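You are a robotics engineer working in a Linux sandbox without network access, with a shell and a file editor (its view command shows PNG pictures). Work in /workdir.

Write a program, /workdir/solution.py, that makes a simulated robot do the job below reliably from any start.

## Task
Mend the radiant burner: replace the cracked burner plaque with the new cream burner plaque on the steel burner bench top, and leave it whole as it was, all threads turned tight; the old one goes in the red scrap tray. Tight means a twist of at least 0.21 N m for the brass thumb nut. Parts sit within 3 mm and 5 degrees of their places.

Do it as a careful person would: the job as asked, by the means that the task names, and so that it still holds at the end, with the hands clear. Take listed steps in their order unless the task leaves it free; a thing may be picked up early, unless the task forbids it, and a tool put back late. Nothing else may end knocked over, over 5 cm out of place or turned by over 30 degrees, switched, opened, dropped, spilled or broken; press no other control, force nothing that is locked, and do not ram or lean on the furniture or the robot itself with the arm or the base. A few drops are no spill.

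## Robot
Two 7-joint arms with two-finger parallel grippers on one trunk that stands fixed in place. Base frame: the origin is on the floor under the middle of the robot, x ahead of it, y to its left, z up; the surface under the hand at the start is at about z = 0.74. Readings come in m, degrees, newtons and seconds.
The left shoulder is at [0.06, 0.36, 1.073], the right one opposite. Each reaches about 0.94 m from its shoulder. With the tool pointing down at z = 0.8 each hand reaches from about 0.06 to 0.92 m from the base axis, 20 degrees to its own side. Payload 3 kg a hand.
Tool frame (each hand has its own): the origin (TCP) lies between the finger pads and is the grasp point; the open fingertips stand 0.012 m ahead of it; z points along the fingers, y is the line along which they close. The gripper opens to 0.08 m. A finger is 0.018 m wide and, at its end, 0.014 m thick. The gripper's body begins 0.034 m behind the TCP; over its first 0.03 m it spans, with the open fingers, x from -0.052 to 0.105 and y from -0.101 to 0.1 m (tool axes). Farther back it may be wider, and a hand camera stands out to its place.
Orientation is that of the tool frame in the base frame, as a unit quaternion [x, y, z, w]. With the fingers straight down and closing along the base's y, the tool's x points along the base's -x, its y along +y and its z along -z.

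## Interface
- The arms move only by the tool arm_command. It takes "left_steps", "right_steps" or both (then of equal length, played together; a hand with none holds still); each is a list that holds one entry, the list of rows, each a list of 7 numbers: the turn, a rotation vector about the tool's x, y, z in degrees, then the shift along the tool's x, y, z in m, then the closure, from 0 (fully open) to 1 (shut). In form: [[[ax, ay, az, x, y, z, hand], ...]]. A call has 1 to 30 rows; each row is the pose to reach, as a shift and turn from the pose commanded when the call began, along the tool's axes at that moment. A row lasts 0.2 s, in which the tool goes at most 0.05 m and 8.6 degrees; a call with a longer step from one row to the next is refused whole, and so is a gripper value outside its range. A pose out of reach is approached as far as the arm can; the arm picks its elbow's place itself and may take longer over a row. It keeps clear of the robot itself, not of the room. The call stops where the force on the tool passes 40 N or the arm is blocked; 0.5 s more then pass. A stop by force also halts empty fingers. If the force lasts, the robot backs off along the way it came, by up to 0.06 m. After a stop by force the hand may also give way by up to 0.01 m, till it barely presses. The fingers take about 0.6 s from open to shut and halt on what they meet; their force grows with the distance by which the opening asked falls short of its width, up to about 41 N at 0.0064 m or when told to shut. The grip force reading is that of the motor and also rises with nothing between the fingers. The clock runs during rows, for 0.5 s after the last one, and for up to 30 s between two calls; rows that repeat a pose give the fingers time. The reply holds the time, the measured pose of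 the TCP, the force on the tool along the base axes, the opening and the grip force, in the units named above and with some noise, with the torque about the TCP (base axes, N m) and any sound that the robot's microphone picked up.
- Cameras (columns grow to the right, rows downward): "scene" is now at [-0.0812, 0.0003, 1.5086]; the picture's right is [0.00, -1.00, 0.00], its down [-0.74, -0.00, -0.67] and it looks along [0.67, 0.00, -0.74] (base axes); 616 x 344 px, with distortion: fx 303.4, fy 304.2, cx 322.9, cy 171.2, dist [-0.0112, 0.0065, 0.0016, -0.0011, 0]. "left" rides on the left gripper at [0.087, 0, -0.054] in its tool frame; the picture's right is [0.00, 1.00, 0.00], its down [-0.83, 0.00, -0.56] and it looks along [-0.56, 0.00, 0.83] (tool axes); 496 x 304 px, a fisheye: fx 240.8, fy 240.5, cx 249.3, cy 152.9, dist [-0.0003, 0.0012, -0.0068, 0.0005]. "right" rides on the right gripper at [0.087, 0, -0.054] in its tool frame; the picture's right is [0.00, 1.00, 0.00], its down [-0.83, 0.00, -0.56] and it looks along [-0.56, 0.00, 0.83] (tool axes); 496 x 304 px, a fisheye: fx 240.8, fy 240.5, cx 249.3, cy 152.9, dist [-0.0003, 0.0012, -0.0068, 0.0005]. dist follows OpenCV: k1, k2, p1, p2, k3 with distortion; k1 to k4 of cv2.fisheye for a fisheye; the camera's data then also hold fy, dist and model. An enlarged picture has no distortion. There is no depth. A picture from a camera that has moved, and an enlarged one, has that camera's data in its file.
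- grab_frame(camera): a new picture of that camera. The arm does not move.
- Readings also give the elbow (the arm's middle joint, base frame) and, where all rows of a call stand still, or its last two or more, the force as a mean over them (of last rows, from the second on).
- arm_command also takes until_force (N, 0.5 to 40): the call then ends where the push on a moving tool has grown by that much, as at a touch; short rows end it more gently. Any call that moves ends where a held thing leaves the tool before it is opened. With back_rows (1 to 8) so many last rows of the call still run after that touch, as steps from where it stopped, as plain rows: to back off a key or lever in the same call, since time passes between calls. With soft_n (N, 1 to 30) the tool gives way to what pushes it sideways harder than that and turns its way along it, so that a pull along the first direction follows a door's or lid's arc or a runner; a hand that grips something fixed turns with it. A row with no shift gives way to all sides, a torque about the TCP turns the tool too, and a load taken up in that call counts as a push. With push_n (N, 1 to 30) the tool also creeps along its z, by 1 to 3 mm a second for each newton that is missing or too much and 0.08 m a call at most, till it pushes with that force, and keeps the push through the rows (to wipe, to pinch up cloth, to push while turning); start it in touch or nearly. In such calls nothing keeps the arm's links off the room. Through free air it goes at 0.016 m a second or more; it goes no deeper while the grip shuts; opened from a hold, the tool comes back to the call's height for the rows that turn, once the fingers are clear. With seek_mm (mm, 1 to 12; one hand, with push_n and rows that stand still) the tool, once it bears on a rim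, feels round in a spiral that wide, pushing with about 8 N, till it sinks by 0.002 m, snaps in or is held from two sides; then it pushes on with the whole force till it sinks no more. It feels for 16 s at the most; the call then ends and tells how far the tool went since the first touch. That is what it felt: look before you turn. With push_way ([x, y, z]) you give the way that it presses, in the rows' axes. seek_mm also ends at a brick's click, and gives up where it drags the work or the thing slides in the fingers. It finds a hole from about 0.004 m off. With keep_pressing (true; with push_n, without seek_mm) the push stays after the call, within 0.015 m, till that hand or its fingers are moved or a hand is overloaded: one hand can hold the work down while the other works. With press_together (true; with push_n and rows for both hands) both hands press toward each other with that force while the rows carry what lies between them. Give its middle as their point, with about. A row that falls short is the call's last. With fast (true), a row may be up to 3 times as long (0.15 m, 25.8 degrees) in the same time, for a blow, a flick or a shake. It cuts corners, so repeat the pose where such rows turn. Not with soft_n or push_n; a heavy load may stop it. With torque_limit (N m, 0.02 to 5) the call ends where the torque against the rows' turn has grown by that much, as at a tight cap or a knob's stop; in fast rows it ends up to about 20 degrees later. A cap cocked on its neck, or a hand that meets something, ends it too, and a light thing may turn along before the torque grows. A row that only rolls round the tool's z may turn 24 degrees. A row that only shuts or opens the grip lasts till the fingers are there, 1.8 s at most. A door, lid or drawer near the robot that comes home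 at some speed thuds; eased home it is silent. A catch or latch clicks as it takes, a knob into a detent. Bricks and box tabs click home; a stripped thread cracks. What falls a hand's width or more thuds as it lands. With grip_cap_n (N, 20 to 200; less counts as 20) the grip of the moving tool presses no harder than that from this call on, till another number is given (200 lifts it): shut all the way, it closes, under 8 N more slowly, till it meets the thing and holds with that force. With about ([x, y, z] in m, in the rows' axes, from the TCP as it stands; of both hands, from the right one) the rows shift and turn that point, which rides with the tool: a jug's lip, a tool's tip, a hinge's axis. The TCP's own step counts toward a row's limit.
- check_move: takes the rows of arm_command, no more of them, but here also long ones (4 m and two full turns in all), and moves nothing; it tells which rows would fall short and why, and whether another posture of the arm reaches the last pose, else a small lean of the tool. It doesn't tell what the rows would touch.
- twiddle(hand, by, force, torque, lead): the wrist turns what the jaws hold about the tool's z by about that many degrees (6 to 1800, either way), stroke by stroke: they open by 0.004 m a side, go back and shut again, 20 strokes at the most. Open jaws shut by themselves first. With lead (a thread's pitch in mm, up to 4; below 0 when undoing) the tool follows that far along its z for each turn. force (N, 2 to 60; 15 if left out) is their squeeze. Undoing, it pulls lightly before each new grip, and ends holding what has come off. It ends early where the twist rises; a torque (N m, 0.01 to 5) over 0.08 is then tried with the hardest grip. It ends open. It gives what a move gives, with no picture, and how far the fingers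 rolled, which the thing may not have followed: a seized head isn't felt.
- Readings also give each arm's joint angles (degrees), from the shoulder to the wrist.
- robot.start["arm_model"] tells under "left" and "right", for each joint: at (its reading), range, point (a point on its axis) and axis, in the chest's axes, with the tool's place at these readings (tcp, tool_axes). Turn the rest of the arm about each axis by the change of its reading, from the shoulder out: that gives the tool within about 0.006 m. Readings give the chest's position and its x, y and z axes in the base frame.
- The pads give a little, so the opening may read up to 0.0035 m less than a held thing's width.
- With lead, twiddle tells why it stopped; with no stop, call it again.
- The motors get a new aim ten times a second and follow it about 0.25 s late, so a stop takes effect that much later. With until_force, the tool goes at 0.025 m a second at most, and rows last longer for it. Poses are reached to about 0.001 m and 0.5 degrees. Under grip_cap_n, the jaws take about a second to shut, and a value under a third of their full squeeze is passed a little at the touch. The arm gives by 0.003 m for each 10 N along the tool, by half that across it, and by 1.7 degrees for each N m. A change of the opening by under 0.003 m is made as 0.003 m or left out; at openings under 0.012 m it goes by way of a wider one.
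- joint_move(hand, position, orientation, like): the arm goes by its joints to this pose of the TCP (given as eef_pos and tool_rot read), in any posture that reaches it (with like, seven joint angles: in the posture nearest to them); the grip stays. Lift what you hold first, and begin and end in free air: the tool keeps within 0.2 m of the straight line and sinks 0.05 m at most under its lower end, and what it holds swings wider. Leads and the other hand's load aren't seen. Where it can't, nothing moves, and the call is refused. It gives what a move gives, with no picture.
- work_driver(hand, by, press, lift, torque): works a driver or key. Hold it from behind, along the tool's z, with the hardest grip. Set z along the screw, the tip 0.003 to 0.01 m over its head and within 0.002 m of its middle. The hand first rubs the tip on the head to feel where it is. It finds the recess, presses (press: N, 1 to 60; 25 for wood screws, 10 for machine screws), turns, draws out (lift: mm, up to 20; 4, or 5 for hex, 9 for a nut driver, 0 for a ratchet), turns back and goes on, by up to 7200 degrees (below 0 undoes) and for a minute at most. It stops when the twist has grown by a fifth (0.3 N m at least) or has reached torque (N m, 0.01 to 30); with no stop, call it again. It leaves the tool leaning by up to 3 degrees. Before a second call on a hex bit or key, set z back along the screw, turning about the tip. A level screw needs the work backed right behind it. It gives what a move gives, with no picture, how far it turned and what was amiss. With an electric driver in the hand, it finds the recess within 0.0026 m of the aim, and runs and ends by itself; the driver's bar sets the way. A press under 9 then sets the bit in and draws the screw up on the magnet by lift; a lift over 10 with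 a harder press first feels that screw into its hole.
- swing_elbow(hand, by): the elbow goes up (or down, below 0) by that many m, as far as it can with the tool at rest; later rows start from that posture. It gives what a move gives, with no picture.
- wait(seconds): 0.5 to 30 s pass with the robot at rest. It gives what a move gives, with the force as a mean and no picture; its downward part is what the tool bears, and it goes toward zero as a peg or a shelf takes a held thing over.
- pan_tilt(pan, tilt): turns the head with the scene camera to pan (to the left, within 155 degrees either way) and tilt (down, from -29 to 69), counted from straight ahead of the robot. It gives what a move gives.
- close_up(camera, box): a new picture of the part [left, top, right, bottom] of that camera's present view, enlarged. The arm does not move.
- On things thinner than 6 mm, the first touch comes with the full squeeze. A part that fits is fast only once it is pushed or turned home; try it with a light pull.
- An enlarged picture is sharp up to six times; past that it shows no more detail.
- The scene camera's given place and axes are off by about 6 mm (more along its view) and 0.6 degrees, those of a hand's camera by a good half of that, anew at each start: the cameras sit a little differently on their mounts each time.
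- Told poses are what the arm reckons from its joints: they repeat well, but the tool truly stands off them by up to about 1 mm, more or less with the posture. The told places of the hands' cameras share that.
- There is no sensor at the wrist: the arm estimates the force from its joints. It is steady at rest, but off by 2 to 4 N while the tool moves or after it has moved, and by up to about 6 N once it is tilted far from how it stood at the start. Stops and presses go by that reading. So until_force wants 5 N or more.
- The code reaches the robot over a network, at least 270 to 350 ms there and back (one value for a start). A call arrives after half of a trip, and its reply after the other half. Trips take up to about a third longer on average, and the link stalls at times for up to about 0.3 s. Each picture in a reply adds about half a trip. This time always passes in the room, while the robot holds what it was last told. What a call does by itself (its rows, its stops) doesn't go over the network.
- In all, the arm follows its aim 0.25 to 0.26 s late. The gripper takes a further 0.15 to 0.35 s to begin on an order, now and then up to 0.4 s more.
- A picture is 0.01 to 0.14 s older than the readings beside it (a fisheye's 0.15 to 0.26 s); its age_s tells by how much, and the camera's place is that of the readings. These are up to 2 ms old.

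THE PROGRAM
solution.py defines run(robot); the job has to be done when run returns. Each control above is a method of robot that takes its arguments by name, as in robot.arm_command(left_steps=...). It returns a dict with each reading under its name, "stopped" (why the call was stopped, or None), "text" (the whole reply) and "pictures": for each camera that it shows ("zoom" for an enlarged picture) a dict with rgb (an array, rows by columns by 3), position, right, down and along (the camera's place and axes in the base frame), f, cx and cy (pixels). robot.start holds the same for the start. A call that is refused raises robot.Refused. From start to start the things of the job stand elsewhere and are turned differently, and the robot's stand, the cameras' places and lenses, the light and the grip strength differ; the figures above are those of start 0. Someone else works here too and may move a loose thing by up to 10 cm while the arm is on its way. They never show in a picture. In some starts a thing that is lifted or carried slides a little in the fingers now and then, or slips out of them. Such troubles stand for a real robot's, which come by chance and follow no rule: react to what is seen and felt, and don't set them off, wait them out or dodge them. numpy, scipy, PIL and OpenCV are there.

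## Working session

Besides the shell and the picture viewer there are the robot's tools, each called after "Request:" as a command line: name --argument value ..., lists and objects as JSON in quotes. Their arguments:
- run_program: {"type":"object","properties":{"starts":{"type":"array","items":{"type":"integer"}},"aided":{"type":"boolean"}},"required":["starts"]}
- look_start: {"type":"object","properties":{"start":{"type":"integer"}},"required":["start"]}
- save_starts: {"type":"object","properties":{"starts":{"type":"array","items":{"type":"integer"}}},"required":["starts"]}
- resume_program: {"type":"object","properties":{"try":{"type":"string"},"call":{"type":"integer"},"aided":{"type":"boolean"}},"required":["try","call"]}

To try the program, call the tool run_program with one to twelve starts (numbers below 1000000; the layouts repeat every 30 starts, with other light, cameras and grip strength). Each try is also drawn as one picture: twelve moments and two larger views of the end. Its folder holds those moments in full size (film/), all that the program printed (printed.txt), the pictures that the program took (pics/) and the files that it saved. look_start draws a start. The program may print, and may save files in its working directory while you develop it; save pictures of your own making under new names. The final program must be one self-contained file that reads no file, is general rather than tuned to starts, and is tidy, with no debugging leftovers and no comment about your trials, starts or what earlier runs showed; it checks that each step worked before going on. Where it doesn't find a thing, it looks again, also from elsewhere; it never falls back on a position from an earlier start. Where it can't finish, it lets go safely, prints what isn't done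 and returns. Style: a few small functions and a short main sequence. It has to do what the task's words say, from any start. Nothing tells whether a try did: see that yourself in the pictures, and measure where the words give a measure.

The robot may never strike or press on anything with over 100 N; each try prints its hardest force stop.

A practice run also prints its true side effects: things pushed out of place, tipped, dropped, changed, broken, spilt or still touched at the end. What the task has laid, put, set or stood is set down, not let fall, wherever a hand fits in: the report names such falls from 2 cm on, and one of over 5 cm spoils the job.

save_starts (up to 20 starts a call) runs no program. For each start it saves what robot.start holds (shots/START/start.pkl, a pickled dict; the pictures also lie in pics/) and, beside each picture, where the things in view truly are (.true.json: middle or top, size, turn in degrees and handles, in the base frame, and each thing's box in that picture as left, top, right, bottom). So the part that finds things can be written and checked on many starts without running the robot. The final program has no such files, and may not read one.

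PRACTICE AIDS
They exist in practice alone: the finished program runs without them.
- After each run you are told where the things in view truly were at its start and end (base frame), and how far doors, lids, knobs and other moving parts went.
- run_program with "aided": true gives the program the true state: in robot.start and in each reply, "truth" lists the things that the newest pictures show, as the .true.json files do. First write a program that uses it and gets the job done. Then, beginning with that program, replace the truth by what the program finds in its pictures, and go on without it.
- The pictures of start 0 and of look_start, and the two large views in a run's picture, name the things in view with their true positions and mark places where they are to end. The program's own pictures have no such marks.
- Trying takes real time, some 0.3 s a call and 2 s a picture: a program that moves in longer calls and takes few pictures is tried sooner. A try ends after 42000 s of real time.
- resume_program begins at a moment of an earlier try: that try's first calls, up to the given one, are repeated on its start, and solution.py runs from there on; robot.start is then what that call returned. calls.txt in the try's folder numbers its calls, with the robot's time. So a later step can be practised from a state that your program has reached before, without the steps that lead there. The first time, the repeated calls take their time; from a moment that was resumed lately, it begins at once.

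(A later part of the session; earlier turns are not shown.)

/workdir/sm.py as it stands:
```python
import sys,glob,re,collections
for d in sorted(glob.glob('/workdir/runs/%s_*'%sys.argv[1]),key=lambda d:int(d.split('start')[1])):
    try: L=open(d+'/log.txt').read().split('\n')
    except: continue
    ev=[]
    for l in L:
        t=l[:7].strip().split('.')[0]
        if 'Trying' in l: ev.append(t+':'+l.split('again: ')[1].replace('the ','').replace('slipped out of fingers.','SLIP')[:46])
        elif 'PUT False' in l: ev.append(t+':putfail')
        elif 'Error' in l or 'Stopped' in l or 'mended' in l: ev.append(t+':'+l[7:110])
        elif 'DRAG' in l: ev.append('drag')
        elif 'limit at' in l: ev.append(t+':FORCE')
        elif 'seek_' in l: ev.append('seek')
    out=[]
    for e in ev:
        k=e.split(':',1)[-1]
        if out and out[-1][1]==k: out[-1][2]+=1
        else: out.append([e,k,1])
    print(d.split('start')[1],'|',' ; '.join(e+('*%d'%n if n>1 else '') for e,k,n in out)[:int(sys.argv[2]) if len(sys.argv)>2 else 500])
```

```bash
cd /workdir; python sm.py 026 420; echo; grep -A8 "INJECT" runs/026_start101/log.txt | cut -c1-150 | tail -22; echo; grep -A14 "park frame True" runs/026_start105/log.txt | cut -c1-150; echo; grep -v "JM\|None$" runs/026_start107/log.txt | grep -B6 -A12 -m1 "no way\|slipped" | cut -c1-150
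```

```text
94 | 925:frame SLIP ; 1145:new plaque SLIP ; 1400:thumb nut SLIP ; 2065:The burner is mended.
100 | 388:thumb nut SLIP*2 ; 999:cracked plaque SLIP ; drag ; 1152:there was no way to take hold of cracked plaqu ; 1276:new plaque SLIP ; 1453:frame SLIP ; 2157:The burner is mended.
101 | 743:thumb nut SLIP ; 988:Stopped because the thumb nut is nowhere to be seen. Not done: set the second nut aside; lift the frame
102 | 772:thumb nut SLIP ; 935:frame SLIP ; 1297:new plaque SLIP ; 1359:new plaque is no longer where it was. ; seek ; 2221:The burner is mended.
103 | 404:thumb nut SLIP*2 ; 1052:cracked plaque SLIP ; 1199:new plaque SLIP ; drag ; 1343:there was no way to take hold of new plaque. ; 1483:frame SLIP ; 2237:The burner is mended.
104 | 878:frame SLIP ; 1102:cracked plaque SLIP ; 1279:new plaque SLIP ; 1783:thumb nut SLIP ; drag ; 1843:there was no way to take hold of thumb nut. ; 2252:The burner is mended.
105 | 419:thumb nut SLIP ; 861:frame SLIP ; drag ; 981:there was no way to take hold of frame. ; drag ; 1078:there was no way to take hold of frame. ; drag ; 1172:there was no way to take hold of frame. ; 1920:Stopped because the frame is nowhere to be seen. Not done: lift the frame off; put the cracked plaque i
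106 | 424:thumb nut SLIP*3 ; 1143:frame SLIP ; 1241:cracked plaque SLIP ; drag ; 1485:there was no way to take hold of cracked plaqu ; 1671:new plaque SLIP ; 2720:The burner is mended.
107 | 404:thumb nut SLIP*2 ; drag ; 912:there was no way to take hold of thumb nut. ; drag ; 989:there was no way to take hold of thumb nut. ; drag ; 1066:there was no way to take hold of thumb nut. ; drag ; 1143:there was no way to take hold of thumb nut. ; drag ; 1220:there was no way to take hold of thumb nut. ; drag ; 1298:there was no way to take hold of thumb nut. ; drag ; 1375:there was no way to take hold of thumb 
108 | 427:thumb nut SLIP*4 ; 1607:cracked plaque SLIP ; 1817:new plaque SLIP ; 1978:frame SLIP ; 2157:thumb nut SLIP ; 2206:thumb nut is no longer where it was. ; 2277:thumb nut SLIP*2 ; 3061:The burner is mended.

 739.1 INJECT thumb nut [608.0,409.0,851.0]
 743.0 Trying again: the thumb nut slipped out of the fingers.
 754.3   S038 inspect thumb nut 0.00 none 0s
 764.2   S039 near thumb nut 0.00 none 0s
 764.2   S040 near thumb nut 0.00 none 0s
 781.3   S041 near thumb nut 0.00 none 0s
 781.3   S042 near thumb nut 0.00 none 0s
 790.7    JM l [-4.0,-20.0,-16.0,150.0,-7.0,49.0,-15.0] -> [-20.0,-19.0,-0.0,150.0,0.0,49.0,-20.0] 
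 792.0   S043 guesses thumb nut 0.00 [838.2,365.5,848.0] yaw 12.4 tilt 0.0 | err [283.2,394.5,96.0] yaw 77.0 tilt 0 0s


 368.2   S027 inspect scrap tray 0.62 [826.8,-179.7,738.7] yaw 81.0 tilt 0.0 | err [0.8,-1.7,-1.3] yaw -99.0 tilt None 1s
 379.0   S028 inspect new plaque 0.63 [655.9,-48.8,748.7] yaw 58.4 tilt 0.0 | err [-0.1,-0.8,-0.3] yaw -122.0 tilt 0 1s
 379.0 PLAN thumb nut 7.9 right take [774.0,-23.0,823.0] yaw 27 lean 0 put [614.0,-141.0,755.0] yaw 30 lean 0
 385.7   S029 pick_up thumb nut 0.59 [774.3,-23.1,819.5] yaw 40.3 tilt 0.7 | err [0.3,-1.0,-0.5] yaw -93.0 tilt 0 0s
 394.2 PICKED thumb nut w 27.2
 400.3 INJECT thumb nut [614.0,-140.0,799.0]
 404.3 Trying again: the thumb nut slipped out of the fingers.
 415.6   S030 inspect thumb nut 0.00 none 0s
 425.6   S031 near thumb nut 0.35 [608.6,-158.6,743.1] yaw 46.7 tilt 21.8 | err [1.6,0.9,-13.7] yaw -20.0 tilt 90 1s
 425.6   S032 near thumb nut 0.31 [608.0,-160.3,747.9] yaw 83.1 tilt 23.1 | err [0.8,-0.4,-8.8] yaw -20.0 tilt 90 1s
 448.2   S033 inspect thumb nut 0.23 [607.4,-154.6,741.6] yaw 62.6 tilt 0.0 | err [-0.6,4.4,-15.4] yaw -20.0 tilt 90 12s
 466.7   S034 inspect thumb nut 0.51 [606.1,-162.6,754.2] yaw 160.5 tilt 90.0 | err [-0.9,-0.7,0.2] yaw -20.0 tilt 90 15s
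 484.8   S035 inspect scrap tray 0.59 [826.9,-179.9,738.6] yaw 81.0 tilt 0.0 | err [0.9,-1.9,-1.4] yaw -99.0 tilt None 1s
 495.4   S036 inspect new plaque 0.66 [655.9,-48.8,748.9] yaw 58.4 tilt 0.0 | err [-0.1,-0.8,-0.1] yaw -122.0 tilt 0 2s
 495.4 PLAN thumb nut 24.7 right take [605.0,-167.0,762.0] yaw 70 lean 30 put [572.0,6.0,759.0] yaw 105 lean 50
 501.6   S037 pick_up thumb nut 0.59 [606.1,-163.1,754.0] yaw 165.5 tilt 90.7 | err [-1.0,-1.2,0.1] yaw -20.0 tilt 90 0s
 510.1 PICKED thumb nut w 26.5
 515.4   S038 check_hold thumb nut 0.00 none 0s
 527.8    | r until=7 [572.1,5.9,761.0] F [1.0,0.0,3.0] Tz -0.37 stop r 6: TOUCH
```

```bash
cd /workdir; grep -v "JM\|None$" runs/026_start107/log.txt | awk '$1>780 && $1<1000' | grep "nut\|   |" | cut -c1-150; echo; grep -v "JM\|None$" runs/026_start105/log.txt | awk '$1>840' | grep "frame\|   |" | cut -c1-150 | head -30; grep -c . runs/026_start101/log.txt;  grep "thud" runs/026_start101/log.txt | cut -c1-150
```

```text
 792.9   S044 inspect thumb nut 0.57 [573.0,1.7,751.8] yaw 93.8 tilt 0.0 | err [-0.0,-0.3,-0.2] yaw -56.0 tilt 0 2s
 792.9 PLAN thumb nut 4.8 left take [774.0,301.0,823.0] yaw -11 lean 0 put [655.0,399.0,755.0] yaw -0 lean 0
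 803.1   S045 pick_up thumb nut 0.64 [774.1,301.0,819.6] yaw -17.7 tilt 0.5 | err [0.1,-0.0,-0.4] yaw 78.0 tilt 0 0s
 811.6 PICKED thumb nut w 27.2
 815.1 INJECT thumb nut [689.0,370.0,850.0]
 818.8 Trying again: the thumb nut slipped out of the fingers.
 829.1   S046 inspect thumb nut 0.00 none 0s
 839.2   S047 near thumb nut 0.38 [756.0,392.9,745.3] yaw 24.9 tilt 7.2 | err [1.0,0.2,-6.6] yaw 176.0 tilt 180 0s
 839.2   S048 near thumb nut 0.41 [755.0,392.6,746.5] yaw -133.0 tilt 177.7 | err [-0.1,-0.5,0.5] yaw 176.0 tilt 180 0s
 853.1   S049 inspect thumb nut 0.69 [755.0,392.6,746.2] yaw -100.5 tilt 180.0 | err [-0.0,-0.4,0.2] yaw 176.0 tilt 180 3s
 912.3   S052 inspect thumb nut 0.62 [573.0,1.7,752.0] yaw 59.7 tilt 0.0 | err [0.0,-0.3,0.0] yaw -56.0 tilt 0 5s
 912.3 DRAG thumb nut [755.0,392.6,746.2]
 912.3 Trying again: there was no way to take hold of the thumb nut.
 929.7   S053 inspect thumb nut 0.59 [755.0,392.8,745.7] yaw -106.7 tilt 180.0 | err [0.0,-0.2,-0.3] yaw 176.0 tilt 180 2s
 989.2   S056 inspect thumb nut 0.62 [573.1,1.5,751.8] yaw 77.5 tilt 0.0 | err [0.1,-0.5,-0.2] yaw -56.0 tilt 0 5s
 989.2 DRAG thumb nut [755.0,392.8,745.7]
 989.2 Trying again: there was no way to take hold of the thumb nut.

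 845.0   S047 pick_up frame 0.47 [725.6,42.0,799.7] yaw -89.7 tilt 0.6 | err [0.7,1.9,2.2] yaw -90.0 tilt 0 0s
 853.9 PICKED frame w 11.7
 857.4 INJECT frame [634.0,64.0,861.0]
 861.2 Trying again: the frame slipped out of the fingers.
 871.6   S048 inspect frame 0.03 [632.8,68.6,841.6] yaw -90.1 tilt 0.0 | err [49.8,31.6,102.1] yaw -86.0 tilt 132 1s
 882.7   S049 near frame 0.12 [581.9,44.0,736.3] yaw -85.5 tilt 8.2 | err [1.1,7.3,-3.4] yaw -86.0 tilt 132 3s
 882.7   S050 near frame 0.13 [572.6,35.0,766.5] yaw -85.5 tilt 131.1 | err [1.2,-1.1,1.4] yaw -86.0 tilt 132 5s
 901.6   S051 inspect frame 0.43 [572.0,37.2,766.3] yaw -85.5 tilt 130.9 | err [0.7,1.1,1.1] yaw -86.0 tilt 132 1s
 975.8    | l until=7 [572.8,36.6,795.9] F [0.0,-1.0,1.0] Tz 0.18 stop r 14: TOUCH
 981.5 DRAG frame [539.1,49.1,766.3]
 981.5 Trying again: there was no way to take hold of the frame.
 994.6   S056 inspect frame 0.38 [564.5,37.8,767.8] yaw -85.1 tilt 130.6 | err [0.2,0.0,2.8] yaw -86.0 tilt 132 1s
1073.2    | l until=7 [565.0,38.0,794.9] F [0.0,-2.0,-0.0] Tz -0.05 stop r 15: TOUCH
1078.8 DRAG frame [531.6,49.8,767.8]
1078.8 Trying again: there was no way to take hold of the frame.
1091.8   S061 inspect frame 0.44 [555.5,41.2,767.2] yaw -86.3 tilt 131.2 | err [1.1,-0.0,2.0] yaw -87.0 tilt 132 1s
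1167.3    | l until=7 [555.9,41.4,795.3] F [1.0,-2.0,-0.0] Tz 0.26 stop r 15: TOUCH
1172.9 DRAG frame [582.3,63.7,767.2]
1172.9 Trying again: there was no way to take hold of the frame.
1185.7   S066 inspect frame 0.07 [575.4,55.2,760.6] yaw -80.6 tilt 0.0 | err [5.4,2.2,21.1] yaw -84.0 tilt 132 1s
1196.2   S067 near frame 0.20 [724.3,42.4,796.5] yaw 89.9 tilt 13.1 | err [150.8,-10.7,56.6] yaw -84.0 tilt 132 4s
1196.2   S068 near frame 0.03 [582.4,58.7,765.5] yaw -84.2 tilt 130.5 | err [0.7,4.5,0.4] yaw -84.0 tilt 132 3s
1213.6   S069 inspect frame 0.26 [729.0,33.8,794.7] yaw 90.2 tilt 0.0 | err [159.0,-19.2,55.2] yaw -84.0 tilt 132 1s
1231.5   S070 near frame 0.24 [727.6,-90.7,798.0] yaw -89.9 tilt 14.3 | err [153.8,-143.5,58.1] yaw -84.0 tilt 132 4s
1231.5   S071 near frame 0.15 [583.7,56.3,767.4] yaw -84.3 tilt 131.7 | err [2.2,2.4,2.1] yaw -84.0 tilt 132 5s
1261.8   S072 inspect frame 0.15 [730.1,-86.8,786.1] yaw -89.7 tilt 0.0 | err [160.1,-139.8,46.6] yaw -84.0 tilt 132 1s
1280.0   S073 inspect frame 0.24 [582.6,55.1,766.3] yaw -84.1 tilt 130.2 | err [0.8,0.9,1.3] yaw -84.0 tilt 132 1s
1289.1   S074 guesses frame 0.15 [211.0,214.6,739.8] yaw -88.8 tilt 7.9 | err [-360.8,160.6,0.2] yaw -84.0 tilt 132 1s
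1301.6   S075 near frame 0.10 [261.0,313.1,738.0] yaw -92.5 tilt 9.0 | err [-306.6,260.4,-1.7] yaw -84.0 tilt 132 6s
1301.6   S076 near frame 0.07 [272.8,354.2,769.7] yaw -89.6 tilt 119.6 | err [-310.7,301.1,7.0] yaw -84.0 tilt 132 5s
107
```

View /workdir/runs/026_start105/film.png

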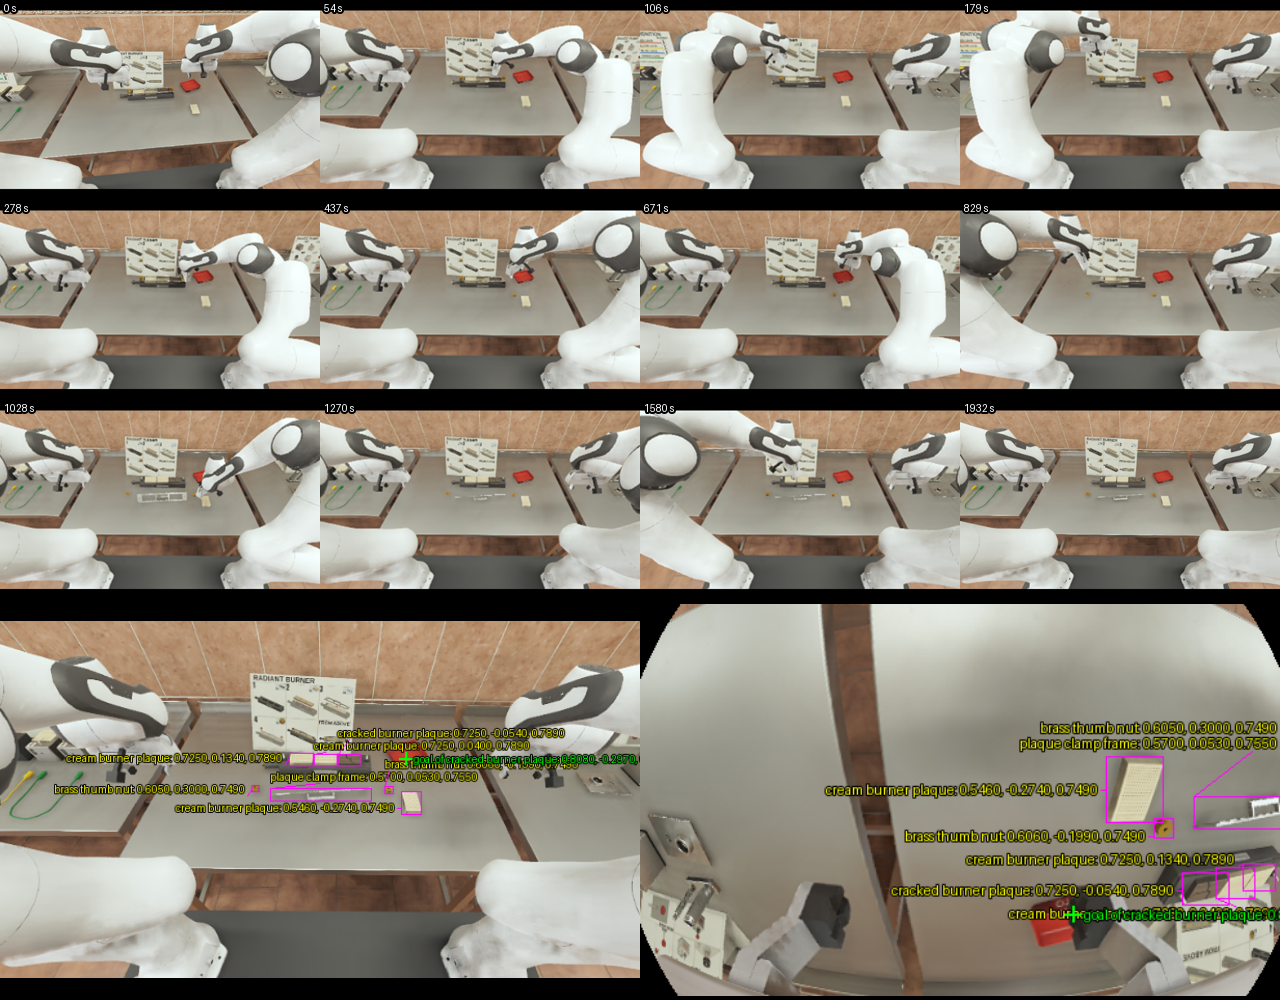

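```bash
cd /workdir && wc -l src/*.py && cat mk.sh && cat src/a_geo.py src/b_parts.py
```

```text
   79 src/a_geo.py
  114 src/b_parts.py
  191 src/c_see.py
  132 src/d_hand.py
  264 src/e_bench.py
  199 src/f_job.py
  979 total
#!/bin/sh
# mk.sh [extra dev files]: builds solution.py
cd /workdir; cat src/[a-z]_*.py "$@" > solution.py; python -c "compile(open('/workdir/solution.py').read(),'s','exec')"; wc -l solution.py
"""Mends the radiant burner: nuts off, frame off, plaques exchanged, frame on, nuts tight.

Things are found by fitting edge models of them to the pictures. Lengths are in millimetres,
angles in degrees, and a pose is a 4x4 transform in the base frame.
"""
from collections import namedtuple
from itertools import cycle, product

import cv2
import numpy as np
from numpy.linalg import inv
from scipy.optimize import least_squares
from scipy.spatial.transform import Rotation

X, Y, Z = np.eye(3)
RANDOM = np.random.default_rng(0)


class Mishap(Exception):
    """A step went wrong and may be tried again."""


class Unfinished(Exception):
    """The job cannot be carried on."""


# ---------------------------------------------------------------- poses

def pose(at=(0, 0, 0), turn=(0, 0, 0)):
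    """Poses from positions and rotation vectors; either may be an array of them."""
    at, turn = np.broadcast_arrays(np.array(at, float), np.array(turn, float))
    poses = np.zeros(at.shape[:-1] + (4, 4))
    poses[..., :3, :3] = Rotation.from_rotvec(np.radians(turn).reshape(-1, 3)).as_matrix().reshape(at.shape + (3,))
    poses[..., :3, 3] = at
    poses[..., 3, 3] = 1
    return poses


def spun(axis, *angles):
    return pose(turn=np.outer(angles, axis))


def where(poses):
    return poses[..., :3, 3]


def turn_of(poses):
    return Rotation.from_matrix(poses[..., :3, :3]).as_rotvec(degrees=True)


def yaw_of(at):
    return np.degrees(np.arctan2(at[1, 0], at[0, 0]))


def levelled(at):
    return pose(where(at), yaw_of(at) * Z)


def place(poses, points):
    return points @ np.swapaxes(poses[..., :3, :3], -1, -2) + where(poses)[..., None, :]


def length(vectors):
    return np.linalg.norm(vectors, axis=-1)


def raised(poses, by):
    return pose(np.multiply.outer(by, Z)) @ poses


def nudged(poses, steps):
    """Poses shifted along the base axes and turned about their own, by steps of six numbers."""
    return pose(steps[..., :3]) @ poses @ pose(turn=steps[..., 3:])


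def scatter(at, spread, count):
    return nudged(at, RANDOM.uniform(-1, 1, (count, 6)) * spread)


# ---------------------------------------------------------------- what the things look like
# An edge sample is a row of: point, tangent, the normals of the two faces that meet there,
# and 1 if it shows only as a silhouette.

def line(a, b, face, other=None):
    a, b = np.array(a, float), np.array(b, float)
    count = max(2, round(length(b - a) / 4))
    return [[*(a + (b - a) * (k + 0.5) / count), *(b - a) / length(b - a), *face, *(face if other is None else other), 0]
            for k in range(count)]


def block(half, at=(0, 0, 0)):
    return [row for u, v, w in ((X, Y, Z), (Y, Z, X), (Z, X, Y)) for f in (v, -v) for g in (w, -w)
            for row in line((f + g - u) * half + at, (f + g + u) * half + at, f, g)]


def outline(corners, face):
    return [row for a, b in zip(corners, corners[1:] + corners[:1]) for row in line(a, b, face)]


def circle(at, radius, count, up=1, side=1):
    outs = spun(Z, *np.arange(count) * 360 / count)[:, :3, 0]
    return [[*(at + radius * out), *np.cross(Z, out), *up * Z, *(side * out + (1 - side) * up * Z), 0] for out in outs]


def flanks(radius, heights):
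    outs = spun(Z, *np.arange(0, 360, 7.5))[:, :3, 0]
    return [[*(radius * outs[k] + z * Z), *Z, *outs[k - 1], *outs[k + 1], 1] for k in range(0, 48, 2) for z in heights]


def solid(boxes, step):
    """Points that fill boxes given as (x0, x1, y0, y1, z0, z1)."""
    grids = (np.meshgrid(*(np.linspace(a, b, int(abs(b - a) / step) + 2) for a, b in np.reshape(box, (3, 2)))) for box in boxes)
    return np.vstack([np.reshape(grid, (3, -1)).T for grid in grids])


Grip = namedtuple('Grip', 'tool width cost')
DOWN = pose(turn=180 * Y)


def grips_round(half_x, half_z, width, offsets, axes=np.eye(4)):
    """Grips that close along y on a box, from all round it, with the TCP at (x, z) offsets from its surface."""
    grips = []
    for tool in spun(Y, *range(0, 360, 10)) @ DOWN:
        surface = 1 / max(abs(tool[0, 2]) / half_x, abs(tool[2, 2]) / half_z)
        grips += [Grip(axes @ tool @ pose([x, 0, z - surface]), width, 3 * rank) for rank, (x, z) in enumerate(offsets)]
    return grips


# A shape has: edge samples; points that fill it; its tints (weights on the log colour and its grain, and the least
# value) and the points that show them; the least support of a true fit; the turns that leave it alike, and those
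# that leave it nearly so; its grips; and the attitudes to set it down in, best first, each a step towards upright.
Shape = namedtuple('Shape', 'edges body tints marks sure twins sides grips rests',
                   defaults=((), [[0, 0, 0]], 0.28, None, spun(X, 0), (), ()))
BRASS, RED, CREAM = ((0, 1, -1, 0), 0.3), ((1, -1, 0, 0), 0.4), ((-2, 5, -2, 0), -0.1)
DARK, PERFORATED = ((2, -5, 2, 0), -0.05), ((0, 0, 0, 1), 0.01)

NUT = Shape(
    circle(6 * Z, 13.4, 40) + circle(6 * Z, 3.9, 12, side=0) + circle(-6.2 * Z, 13.5, 32, -1) + flanks(13.7, (-4, 0, 4))
    + circle(-12.2 * Z, 7.6, 28, -1, 0.4) + circle(-12.2 * Z, 3.5, 12, -1, 0),
    solid([(-13, 13, -8, 8, -6, 6), (-8, 8, -13, 13, -6, 6), (-7, 7, -7, 7, -12, -6)], 3), [BRASS], sure=0.33,
    twins=spun(Z, *range(0, 360, 15)), sides=spun(X, 0, 180), grips=grips_round(14, 6, 27, [(0, 3), (0, -1), (5, 1), (-5, 1)]),
    rests=[spun(Y, 0), spun(Y, 10, -10), spun(Y, 100, -100)])
PLAQUE = Shape(
    block([43.5, 26.6, 8.7]), solid([(-44, 44, -27, 27, -9, 9)], 3), [CREAM], [[-20, 0, 0], [20, 0, 0]],
    twins=pose(turn=[0 * Z, 180 * Z, 180 * X, 180 * Y]),
    grips=grips_round(44, 9, 53.5, [(0, -3), (22, -3), (-22, -3)]) + grips_round(44, 27, 18, [(0, 6)], pose(turn=90 * X)),
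    rests=[spun(Y, 0), spun(Y, 15, -15), spun(Y, 90, -90)])
FRAME = Shape(
    block([177.7, 29.7, 1.8], 2 * Z) + block([49.7, 5.7, 4.7], 26 * Z) + circle([162, 0, 4], 4.1, 12) + circle([-162, 0, 4], 4.1, 12)
    + [row for a, b in ((-146, -52), (-42, 42), (52, 146)) for row in outline([(a, -21, 4), (b, -21, 4), (b, 21, 4), (a, 21, 4)], Z)],
    solid([(-178, 178, -30, 30, 0, 4), (-50, 50, -6, 6, 4, 31)], 3), twins=spun(Z, 0, 180),
    grips=[Grip(pose(26 * Z) @ DOWN, 12, 0)] + [Grip(pose([0, -27, 2], -90 * X) @ roll, 4, 9) for roll in spun(Z, 0, 180)],
    rests=[spun(X, 0), spun(X, -50), spun(X, -60)])
STUD = Shape(circle(0 * Z, 2.4, 16, side=0) + flanks(2.95, range(-12, -1)), solid([(-3, 3, -3, 3, -30, 0)], 3), sure=0.17)
BURNER = Shape(
    outline([(-180, -38, 0), (180, -38, 0), (180, -38, 36), (-180, -38, 36)], -Y) + circle([162, 0, 80], 14, 20) + circle([-162, 0, 80], 14, 20)
    + outline([(-46, -38, 6), (46, -38, 6), (46, -38, 26), (-46, -38, 26)], -Y),
    solid([(-180, 180, -38, 38, 0, 36), (-180, -140, -35, 35, 36, 47), (140, 180, -35, 35, 36, 47), (-140, 140, -35, -29, 36, 47),
           (-140, 140, 29, 35, 36, 47), (-252, -180, -18, 18, 0, 38)], 3), [BRASS], [[-162, 0, 74], [162, 0, 74]])
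TRAY = Shape(
    outline([(x, y, 32) for x, y in ((74.5, 47), (65, 57), (-65, 57), (-74.5, 47), (-74.5, -47), (-65, -57), (65, -57), (74.5, -47))], Z),
    solid([(-74, 74, -57, 57, 0, 4), (-74, 74, 54, 57, 0, 32), (-74, 74, -57, -54, 0, 32), (71, 74, -57, 57, 0, 32),
           (-74, -71, -57, 57, 0, 32)], 3), [RED], [[-62, 0, 20], [62, 0, 20]])
LEAFLET = Shape(
    outline([(-210, 0, 0), (210, 0, 0), (210, 135, 265), (-210, 135, 265)], Z),
    np.vstack(place(pose([0, 135, 265], [27 * X, -27 * X]), solid([(-210, 210, -1, 1, -297, 0)], 3))))

BENCH, NEAREST = 740, 420  # the height of its top, and how near the robot things may be put
STUDS, POCKETS = (162, -162), (94, 0, -94)  # along the burner, from its middle
PLAQUE_SEAT, FRAME_SEAT, STUD_TIP, NUT_TIGHT, NUT_LOOSE = 49, 58, 77, 74, 80  # over the bench
PITCH, STROKE = 1, 168  # of the threads; the turn that the wrist makes in one go
TWIST = 0.4  # N m; the 0.21 of a tight nut, and what the wrist's own friction may add to the reading


class Thing:
    def __init__(self, name, shape, at=None):
        self.name, self.shape, self.at = name, shape, at
        self.edges = np.array(shape.edges)
        self.radius = length(self.edges[:, :3]).max()
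        # The turn about each of its axes that moves its edges by about a millimetre.
        self.degrees = np.array([57 / length(np.cross(self.edges[:, :3], axis)).mean() for axis in (X, Y, Z)])

    def play(self, across, up, tilt):
        """Six limits of movement, from how far its edges may move in each way."""
        return np.r_[across, across, up, self.degrees * [tilt, tilt, across]]

    def tilt(self):
        return np.degrees(np.arccos(np.clip((self.at @ self.shape.twins)[:, 2, 2].max(), -1, 1)))

    def on_bench(self):
        return place(self.at, self.edges[:, :3])[:, 2].min() < BENCH + 35
```

```bash
cd /workdir && cat src/c_see.py src/d_hand.py
```

```text
# ---------------------------------------------------------------- seeing

def camera_pose(picture):
    at = pose(1000 * np.array(picture['position']))
    at[:3, :3] = np.column_stack([picture[axis] for axis in ('right', 'down', 'along')])
    return at


def log_colour(picture):
    return np.log(picture['rgb'].astype(np.float32) + 10)


def bench_colour(picture):
    return np.median(log_colour(picture).reshape(-1, 3), axis=0)


def blurred(image, sigma):
    return cv2.GaussianBlur(np.ascontiguousarray(image), (0, 0), sigma)


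class View:
    """An enlarged picture with its edges, whose directions are kept as squared complex numbers."""

    def __init__(self, picture, grey, mount=np.eye(4)):
        self.told = camera_pose(picture)
        self.camera = self.told @ mount
        self.f, self.centre = picture['f'], complex(picture['cx'], picture['cy'])
        self.colour = blurred(log_colour(picture) - grey, 1)
        dx, dy = (cv2.Sobel(self.colour, -1, *order) for order in ((1, 0), (0, 1)))
        power = (dx * dx + dy * dy).sum(2)
        self.edges = ((dx + 1j * dy) ** 2).sum(2) / (cv2.dilate(power, np.ones((7, 7))) + 6 * np.median(power) + 1e-6)

    def pixels(self, points):
        p = (points - where(self.camera)) @ self.camera[:3, :3]
        return self.centre + self.f * (p[..., 0] + 1j * p[..., 1]) / np.maximum(p[..., 2], 1)

    def shows(self, px):
        height, width = self.edges.shape
        return (px.real > 0) & (px.imag > 0) & (px.real < width - 1) & (px.imag < height - 1)

    def read(self, image, px):
        height, width = self.edges.shape
        return image[np.clip(px.imag + 0.5, 0, height - 1).astype(int), np.clip(px.real + 0.5, 0, width - 1).astype(int)]

    def scale(self, points):
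        """Pixels to the millimetre at these points."""
        return self.f / np.maximum((points - where(self.camera)) @ self.camera[:3, 2], 30)

    def tint(self, weights, points):
        """A weighted sum of the log colour and its fine grain, averaged round each of the points."""
        mm, grey = self.scale(points.reshape(-1, 3)[:100]).mean(), self.colour.mean(2)
        grain = abs(blurred(grey, 0.5 * mm) - blurred(grey, 1.5 * mm))
        return self.read(blurred(np.dstack([self.colour, grain]) @ np.float32(weights), 3 * mm), self.pixels(points))

    def blank(self, things):
        """Forgets the edges in the parts of the picture that these things fill."""
        mask = np.zeros(self.edges.shape, np.uint8)
        for thing in things:
            px = self.pixels(place(thing.at, thing.shape.body))
            cv2.fillConvexPoly(mask, cv2.convexHull(np.int32(np.c_[px.real, px.imag])), 1)
        self.edges[cv2.dilate(mask, np.ones((5, 5))) > 0] = 0

    def project(self, edges, poses):
        """The pixels, unit normals and visibility of edge samples."""
        eye = where(inv(poses) @ self.camera)
        a, b = (eye @ edges[:, k:k + 3].T > (edges[:, :3] * edges[:, k:k + 3]).sum(1) for k in (6, 9))
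        px = self.pixels(place(poses, edges[:, :3]))
        normal = 1j * (self.pixels(place(poses, edges[:, :3] + edges[:, 3:6])) - px)
        return px, normal / (abs(normal) + 1e-9) + 1e-9, (a | b) & ~(a & b & (edges[:, 12] > 0)) & self.shows(px)

    def rough(self, edges, poses, blur):
        """For each of many poses: how well its samples lie on edges to within the blur, and how many show."""
        sigma = max(blur * self.scale(where(poses)).mean(), 1)
        soft, sums = 2 * sigma * (blurred(self.edges.real, sigma) + 1j * blurred(self.edges.imag, sigma)), []
        for some in np.array_split(poses, len(poses) // 300 + 1):
            px, normal, seen = self.project(edges, some)
            sums.append([(np.tanh((self.read(soft, px) * normal.conj() ** 2).real) * seen).sum(1), seen.sum(1)])
        return np.hstack(sums)

    def across(self, edges, at, reach):
        """The visible samples, their pixels and normals, and the edges on a short line across each of them."""
        px, normal, seen = self.project(edges, at)
        points, px, normal = edges[seen, :3], px[seen], normal[seen]
        sigma = np.maximum(reach * self.scale(place(at, points)), 1.2)[:, None]
        span = np.ceil(2.5 * sigma.max(initial=1))
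        steps = np.arange(-span, span + 1)
        found = self.read(self.edges, px[:, None] + np.outer(normal, steps)) / normal[:, None] ** 2
        return points, px, normal, steps, found, np.exp(-0.5 * (steps / sigma) ** 2)

    def match(self, edges, at, reach):
        """The visible samples, their normals, the pixels of the edges within reach of them, and their weights."""
        points, px, normal, steps, found, nearness = self.across(edges, at, reach)
        weight = np.maximum(found.real, 0) ** 3 * nearness
        total = weight.sum(1) + 1e-9
        return points, normal, px + normal * (weight @ steps) / total, np.minimum(total, 1)

    def support(self, edges, at):
        """The share of the samples that lie on an edge, among those of the direction that does worst."""
        _, _, normal, _, found, nearness = self.across(edges, at, 0.4)
        hits = np.clip(2 * ((found.real - abs(found.imag)) * nearness).max(1), 0, 1)
        directions = np.cos(np.angle(normal) - np.radians(range(0, 180, 15))[:, None]) ** 8
        return (directions @ hits / (directions.sum(1) + 3)).min()


def refine(edges, views, start, play):
    """Pulls a pose onto the pictures' edges. Returns it with its support."""
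    step = np.zeros(6)
    for reach in np.repeat([1.3, 0.8, 0.5, 0.4], 4):
        poses = nudged(start, (step + 0.01 * np.eye(7, 6, -1)) * play)
        errors, weights = [], []
        for view in views:
            points, normal, target, weight = view.match(edges, poses[0], reach)
            errors.append(((view.pixels(place(poses, points)) - target) / normal).real)
            weights.append(weight)
        error, weight = np.hstack(errors), np.hstack(weights)
        slope = (error[1:] - error[0]) / 0.01
        step -= np.linalg.solve(slope * weight @ slope.T + 10 * np.eye(6), slope * weight @ error[0] + 10 * step)
    at = nudged(start, step * play)
    return at, np.mean([view.support(edges, at) for view in views])


def better(fits):
    return max(fits, key=lambda fit: fit[1], default=(None, 0))


def tinted(shape, views, poses):
    """Those of the poses at which the pictures show the shape's tints."""
    for view, (weights, least) in product(views, shape.tints):
        if len(poses):
            poses = poses[view.tint(weights, place(poses, np.array(shape.marks))).min(1) > least]
    return poses


def search(thing, views, seeds, play, blur=2):
    """The best fit of a thing that can be reached from the seed poses, and its support."""
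    few = RANDOM.permutation(thing.edges)[:120]

    def score(poses, blur):
        total, count = sum(view.rough(few, poses.reshape(-1, 4, 4), blur) for view in views)
        return (total / np.maximum(count, 0.15 * len(few) * len(views))).reshape(poses.shape[:-2])

    seeds = tinted(thing.shape, views, seeds)[:150000]
    if len(seeds):
        seeds = seeds[np.argsort(-score(seeds, blur))[:60]]
        for share in (1, 1, 0.7, 0.7, 0.5, 0.35):
            steps = RANDOM.normal(size=(len(seeds), 30, 6)) * np.linspace(0, 1.5, 30)[:, None]
            trials = nudged(seeds[:, None], steps * play * share)
            scores = score(trials, blur * share)
            seeds = trials[np.arange(len(seeds)), scores.argmax(1)][np.argsort(-scores.max(1))]
    return better(refine(thing.edges, views, seed, play) for seed in tinted(thing.shape, views, seeds)[:6])


def measure(thing, views, guess, slack):
    """The best fit of a thing near a guess, and its support. A level fit wins unless it is clearly worse."""
    small = thing.radius < 30

    def best(seeds, tilt):
        play = thing.play(1.5, 1.5, tilt)
        return better(search(thing, views, seeds @ side, play, 1.2 if small else 2) for side in thing.shape.sides)

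    level = best(scatter(levelled(guess), thing.play(slack, 3, 0), 8000), 0)
    free = best(scatter(guess, thing.play(slack, 3, 1.5), 8000), 1.5)
    if small and 0 < max(level[1], free[1]) < 1.4 * thing.shape.sure:
        seeds = scatter(levelled(guess), [4, 4, 3, 0, 0, 180], 20000)
        free = better([free] + [best(seeds @ tipped, 1) for tipped in spun(Y, 35, 62, 90)])
    return level[0] if level[1] > max(free[1] - 0.06, 0) else free[0], max(level[1], free[1])


class Relief:
    """The height of whatever stands on the bench, in cells of 2 mm, widened by a margin."""

    def __init__(self, things, margin):
        self.top = np.full((700, 1000), BENCH, np.float32)
        for thing in things:
            points = place(thing.at, thing.shape.body)
            np.maximum.at(self.top, self.cells(points), np.float32(points[:, 2]))
        self.top = cv2.dilate(self.top, cv2.getStructuringElement(cv2.MORPH_ELLIPSE, (margin // 2 * 2 + 1,) * 2))

    @staticmethod
    def cells(points):
        return np.clip(points[..., 0] / 2, 0, 699).astype(int), np.clip(points[..., 1] / 2 + 500, 0, 999).astype(int)

    def rise(self, poses, points):
        """How far each pose has to be raised for the points to clear everything."""
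        placed = (place(some, points) for some in np.array_split(poses, len(poses) // 200 + 1))
        return np.hstack([(self.top[self.cells(p)] - p[..., 2]).max(1) for p in placed])

    def lay(self, poses, points):
        return raised(poses, self.rise(poses, points))


# ---------------------------------------------------------------- moving

OPEN, SHUT = 80, 0
BACK = pose(-25 * Z)
GRIPPER = np.vstack([
    solid([(-30, 30, -101, 101, -120, -39), (-30, 30, -60, 60, -39, -34), (-52, -30, -45, 45, -120, -45),
           (30, 98, -20, 20, -68, -47), (30, 112, -20, 20, -110, -68)], 8),
    solid([(-70, 50, -55, 55, -300, -95)], 25)])
FINGER = solid([(-9, 9, 0, 15, 6, 12), (-9, 9, 0, 20, -10, 6), (-9, 9, 0, 27, -34, -10)], 6)


def gripper(opening):
    finger = FINGER + opening / 2 * Y
    return np.vstack([GRIPPER, finger, finger * [1, -1, 1]])


class Hand:
    def __init__(self, robot, side, sign):
        self.robot, self.side, self.sign = robot, side, sign
        self.shoulder = np.array([60, 360 * sign])
        self.home = pose([440, 500 * sign, 1000]) @ DOWN
        self.opening, self.held, self.grip = OPEN, None, None
        self.read(robot.start)
        self.lens = robot.start['pictures'][side]
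        self.camera, self.mount = inv(self.at) @ camera_pose(self.lens), np.eye(4)
        self.grey = bench_colour(self.lens)

    def read(self, reply):
        turn = Rotation.from_quat(reply[self.side + '_tool_rot']).as_rotvec(degrees=True)
        self.at = pose(1000 * np.array(reply[self.side + '_eef_pos']), turn)
        self.width = 1000 * reply[self.side + '_width']
        self.joints = reply[self.side + '_joint angles']

    def cramped(self):
        """Tells whether the elbow has wandered aside, which would soon bring a joint to its end."""
        return abs(self.joints[2]) > 35

    def straighten(self):
        """Brings the elbow back up. The hand has to be empty and at home."""
        turn = Rotation.from_matrix(self.home[:3, :3]).as_quat()
        self.read(self.robot.joint_move(hand=self.side, position=(where(self.home) / 1000).tolist(),
                                        orientation=turn.tolist(), like=[-20, -20, 0, 150, 0, 50, -20]))

    def heading(self, points):
        return np.degrees(np.arctan2(points[..., 1] - self.shoulder[1], points[..., 0] - self.shoulder[0]))

    def yaw(self, poses):
        """The tool's turn about the vertical, counted the way the wrist can reach it."""
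        yaw = np.degrees(np.arctan2(-poses[..., 1, 0] - poses[..., 0, 1], poses[..., 1, 1] - poses[..., 0, 0]))
        middle = self.heading(where(poses)) - 45 * self.sign
        return middle + (yaw - middle + 180) % 360 - 180

    def strain(self, poses):
        """How awkward these tool poses are for the arm; infinite beyond its range."""
        reach = length((where(poses) - 207 * poses[..., :3, 2])[..., :2] - self.shoulder)
        twist = self.yaw(poses) - self.heading(where(poses))
        lean = np.degrees(np.arccos(np.clip(-poses[..., 2, 2], -1, 1)))
        cost = (reach / 600) ** 6 + (300 / reach) ** 4 + abs(twist) / 90 + lean / 5
        return np.where((reach < 800) & (abs(twist + 45 * self.sign) < 155) & (lean < 56), cost, np.inf)

    def sweep(self, start, end, step, bow=0):
        """Poses from start to end, bowed towards the robot by that much."""
        roll = (self.yaw(start) - self.yaw(end)) * Z
        move = inv(start) @ end @ pose(turn=-roll)
        shift, swing = where(move), turn_of(move)
        t = np.linspace(0, 1, 2 + int(max((length(shift) + 2 * bow) / step, (length(swing) + length(roll)) / 7.5)))[:, None]
        return pose(-bow * np.sin(np.pi * t) * X) @ start @ pose(t * shift, t * swing) @ pose(turn=t * roll)

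    def rows(self, moves):
        closure = np.full(len(moves), 1 - self.opening / OPEN)
        return {self.side + '_steps': [np.c_[turn_of(moves), where(moves) / 1000, closure].tolist()]}

    def send(self, moves, **options):
        """Plays poses given in the tool's axes. Tells whether they were played to the end."""
        reply = self.robot.arm_command(**self.rows(moves), **options)
        self.read(reply)
        if self.held:
            self.held.at = self.at @ inv(self.grip.tool)
            if self.width < 0.6 * self.grip.width or 'held thing left' in str(reply['stopped']):
                name, self.held = self.held.name, None
                raise Mishap(f'the {name} slipped out of the fingers')
        return not reply['stopped']

    def reaches(self, *targets):
        ends = [self.at, *targets]
        legs = [self.sweep(start, end, 10) for start, end in zip(ends, targets)]
        path = np.vstack([leg[np.linspace(0, len(leg) - 1, 7).astype(int)[1:]] for leg in legs])
        return 'every row is in reach' in self.robot.check_move(**self.rows(inv(self.at) @ path))['text']

    def follow(self, path, **options):
        path = np.vstack([path[1:], path[-1:]])
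        return all(self.send(inv(self.at) @ some, **options) for some in np.array_split(path, len(path) // 21 + 1))

    def go(self, target, step=25):
        if not self.follow(self.sweep(self.at, target, step)) or length(where(self.at) - where(target)) > 8:
            raise Mishap(f'the {self.side} arm did not get where it should')

    def feel(self, target, step=3, force=7):
        """Goes towards a pose till the tool touches something. Returns how far it stays short of it."""
        way = where(target) - where(self.at)
        self.follow(self.sweep(self.at, target, step), until_force=force)
        return (where(target) - where(self.at)) @ way / (length(way) + 1e-9)

    def settle(self, target):
        """Works off what the arm's friction has left of the way to a pose in free air."""
        for _ in range(4):
            error = inv(self.at) @ target
            if length(where(error)) < 0.25 and length(turn_of(error)) < 0.12:
                break
            self.send(pose([0.6 * where(error)] * 2, 0.6 * turn_of(error)))

    def jaws(self, opening):
        self.opening = opening
        if opening > SHUT:
            self.held = None
        self.send(spun(Z, 0, 0))

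    def screw(self, by, step=24, **options):
        """Rolls the wrist, following the thread while the jaws are shut."""
        turns = np.outer(np.linspace(0, by, int(np.ceil(abs(by) / step)) + 1), Z)
        return self.send(pose(turns * PITCH / 360 * (self.opening == SHUT), turns), **options)

    def view(self, point, radius):
        """An enlarged picture of what lies round a point."""
        p = place(inv(self.at @ self.camera @ self.mount), point[None])[0]
        middle = [self.lens['cx'], self.lens['cy']] + self.lens['f'] * np.arctan2(length(p[:2]), p[2]) * p[:2] / length(p[:2])
        half = self.lens['f'] * np.arctan(radius / length(p))
        size = np.array(self.lens['rgb'].shape[1::-1])
        box = np.r_[np.clip(middle - half, 0, size - 40), np.clip(middle + half, 40, size)].astype(int)
        return View(self.robot.close_up(camera=self.side, box=box.tolist())['pictures']['zoom'], self.grey, self.mount)
```

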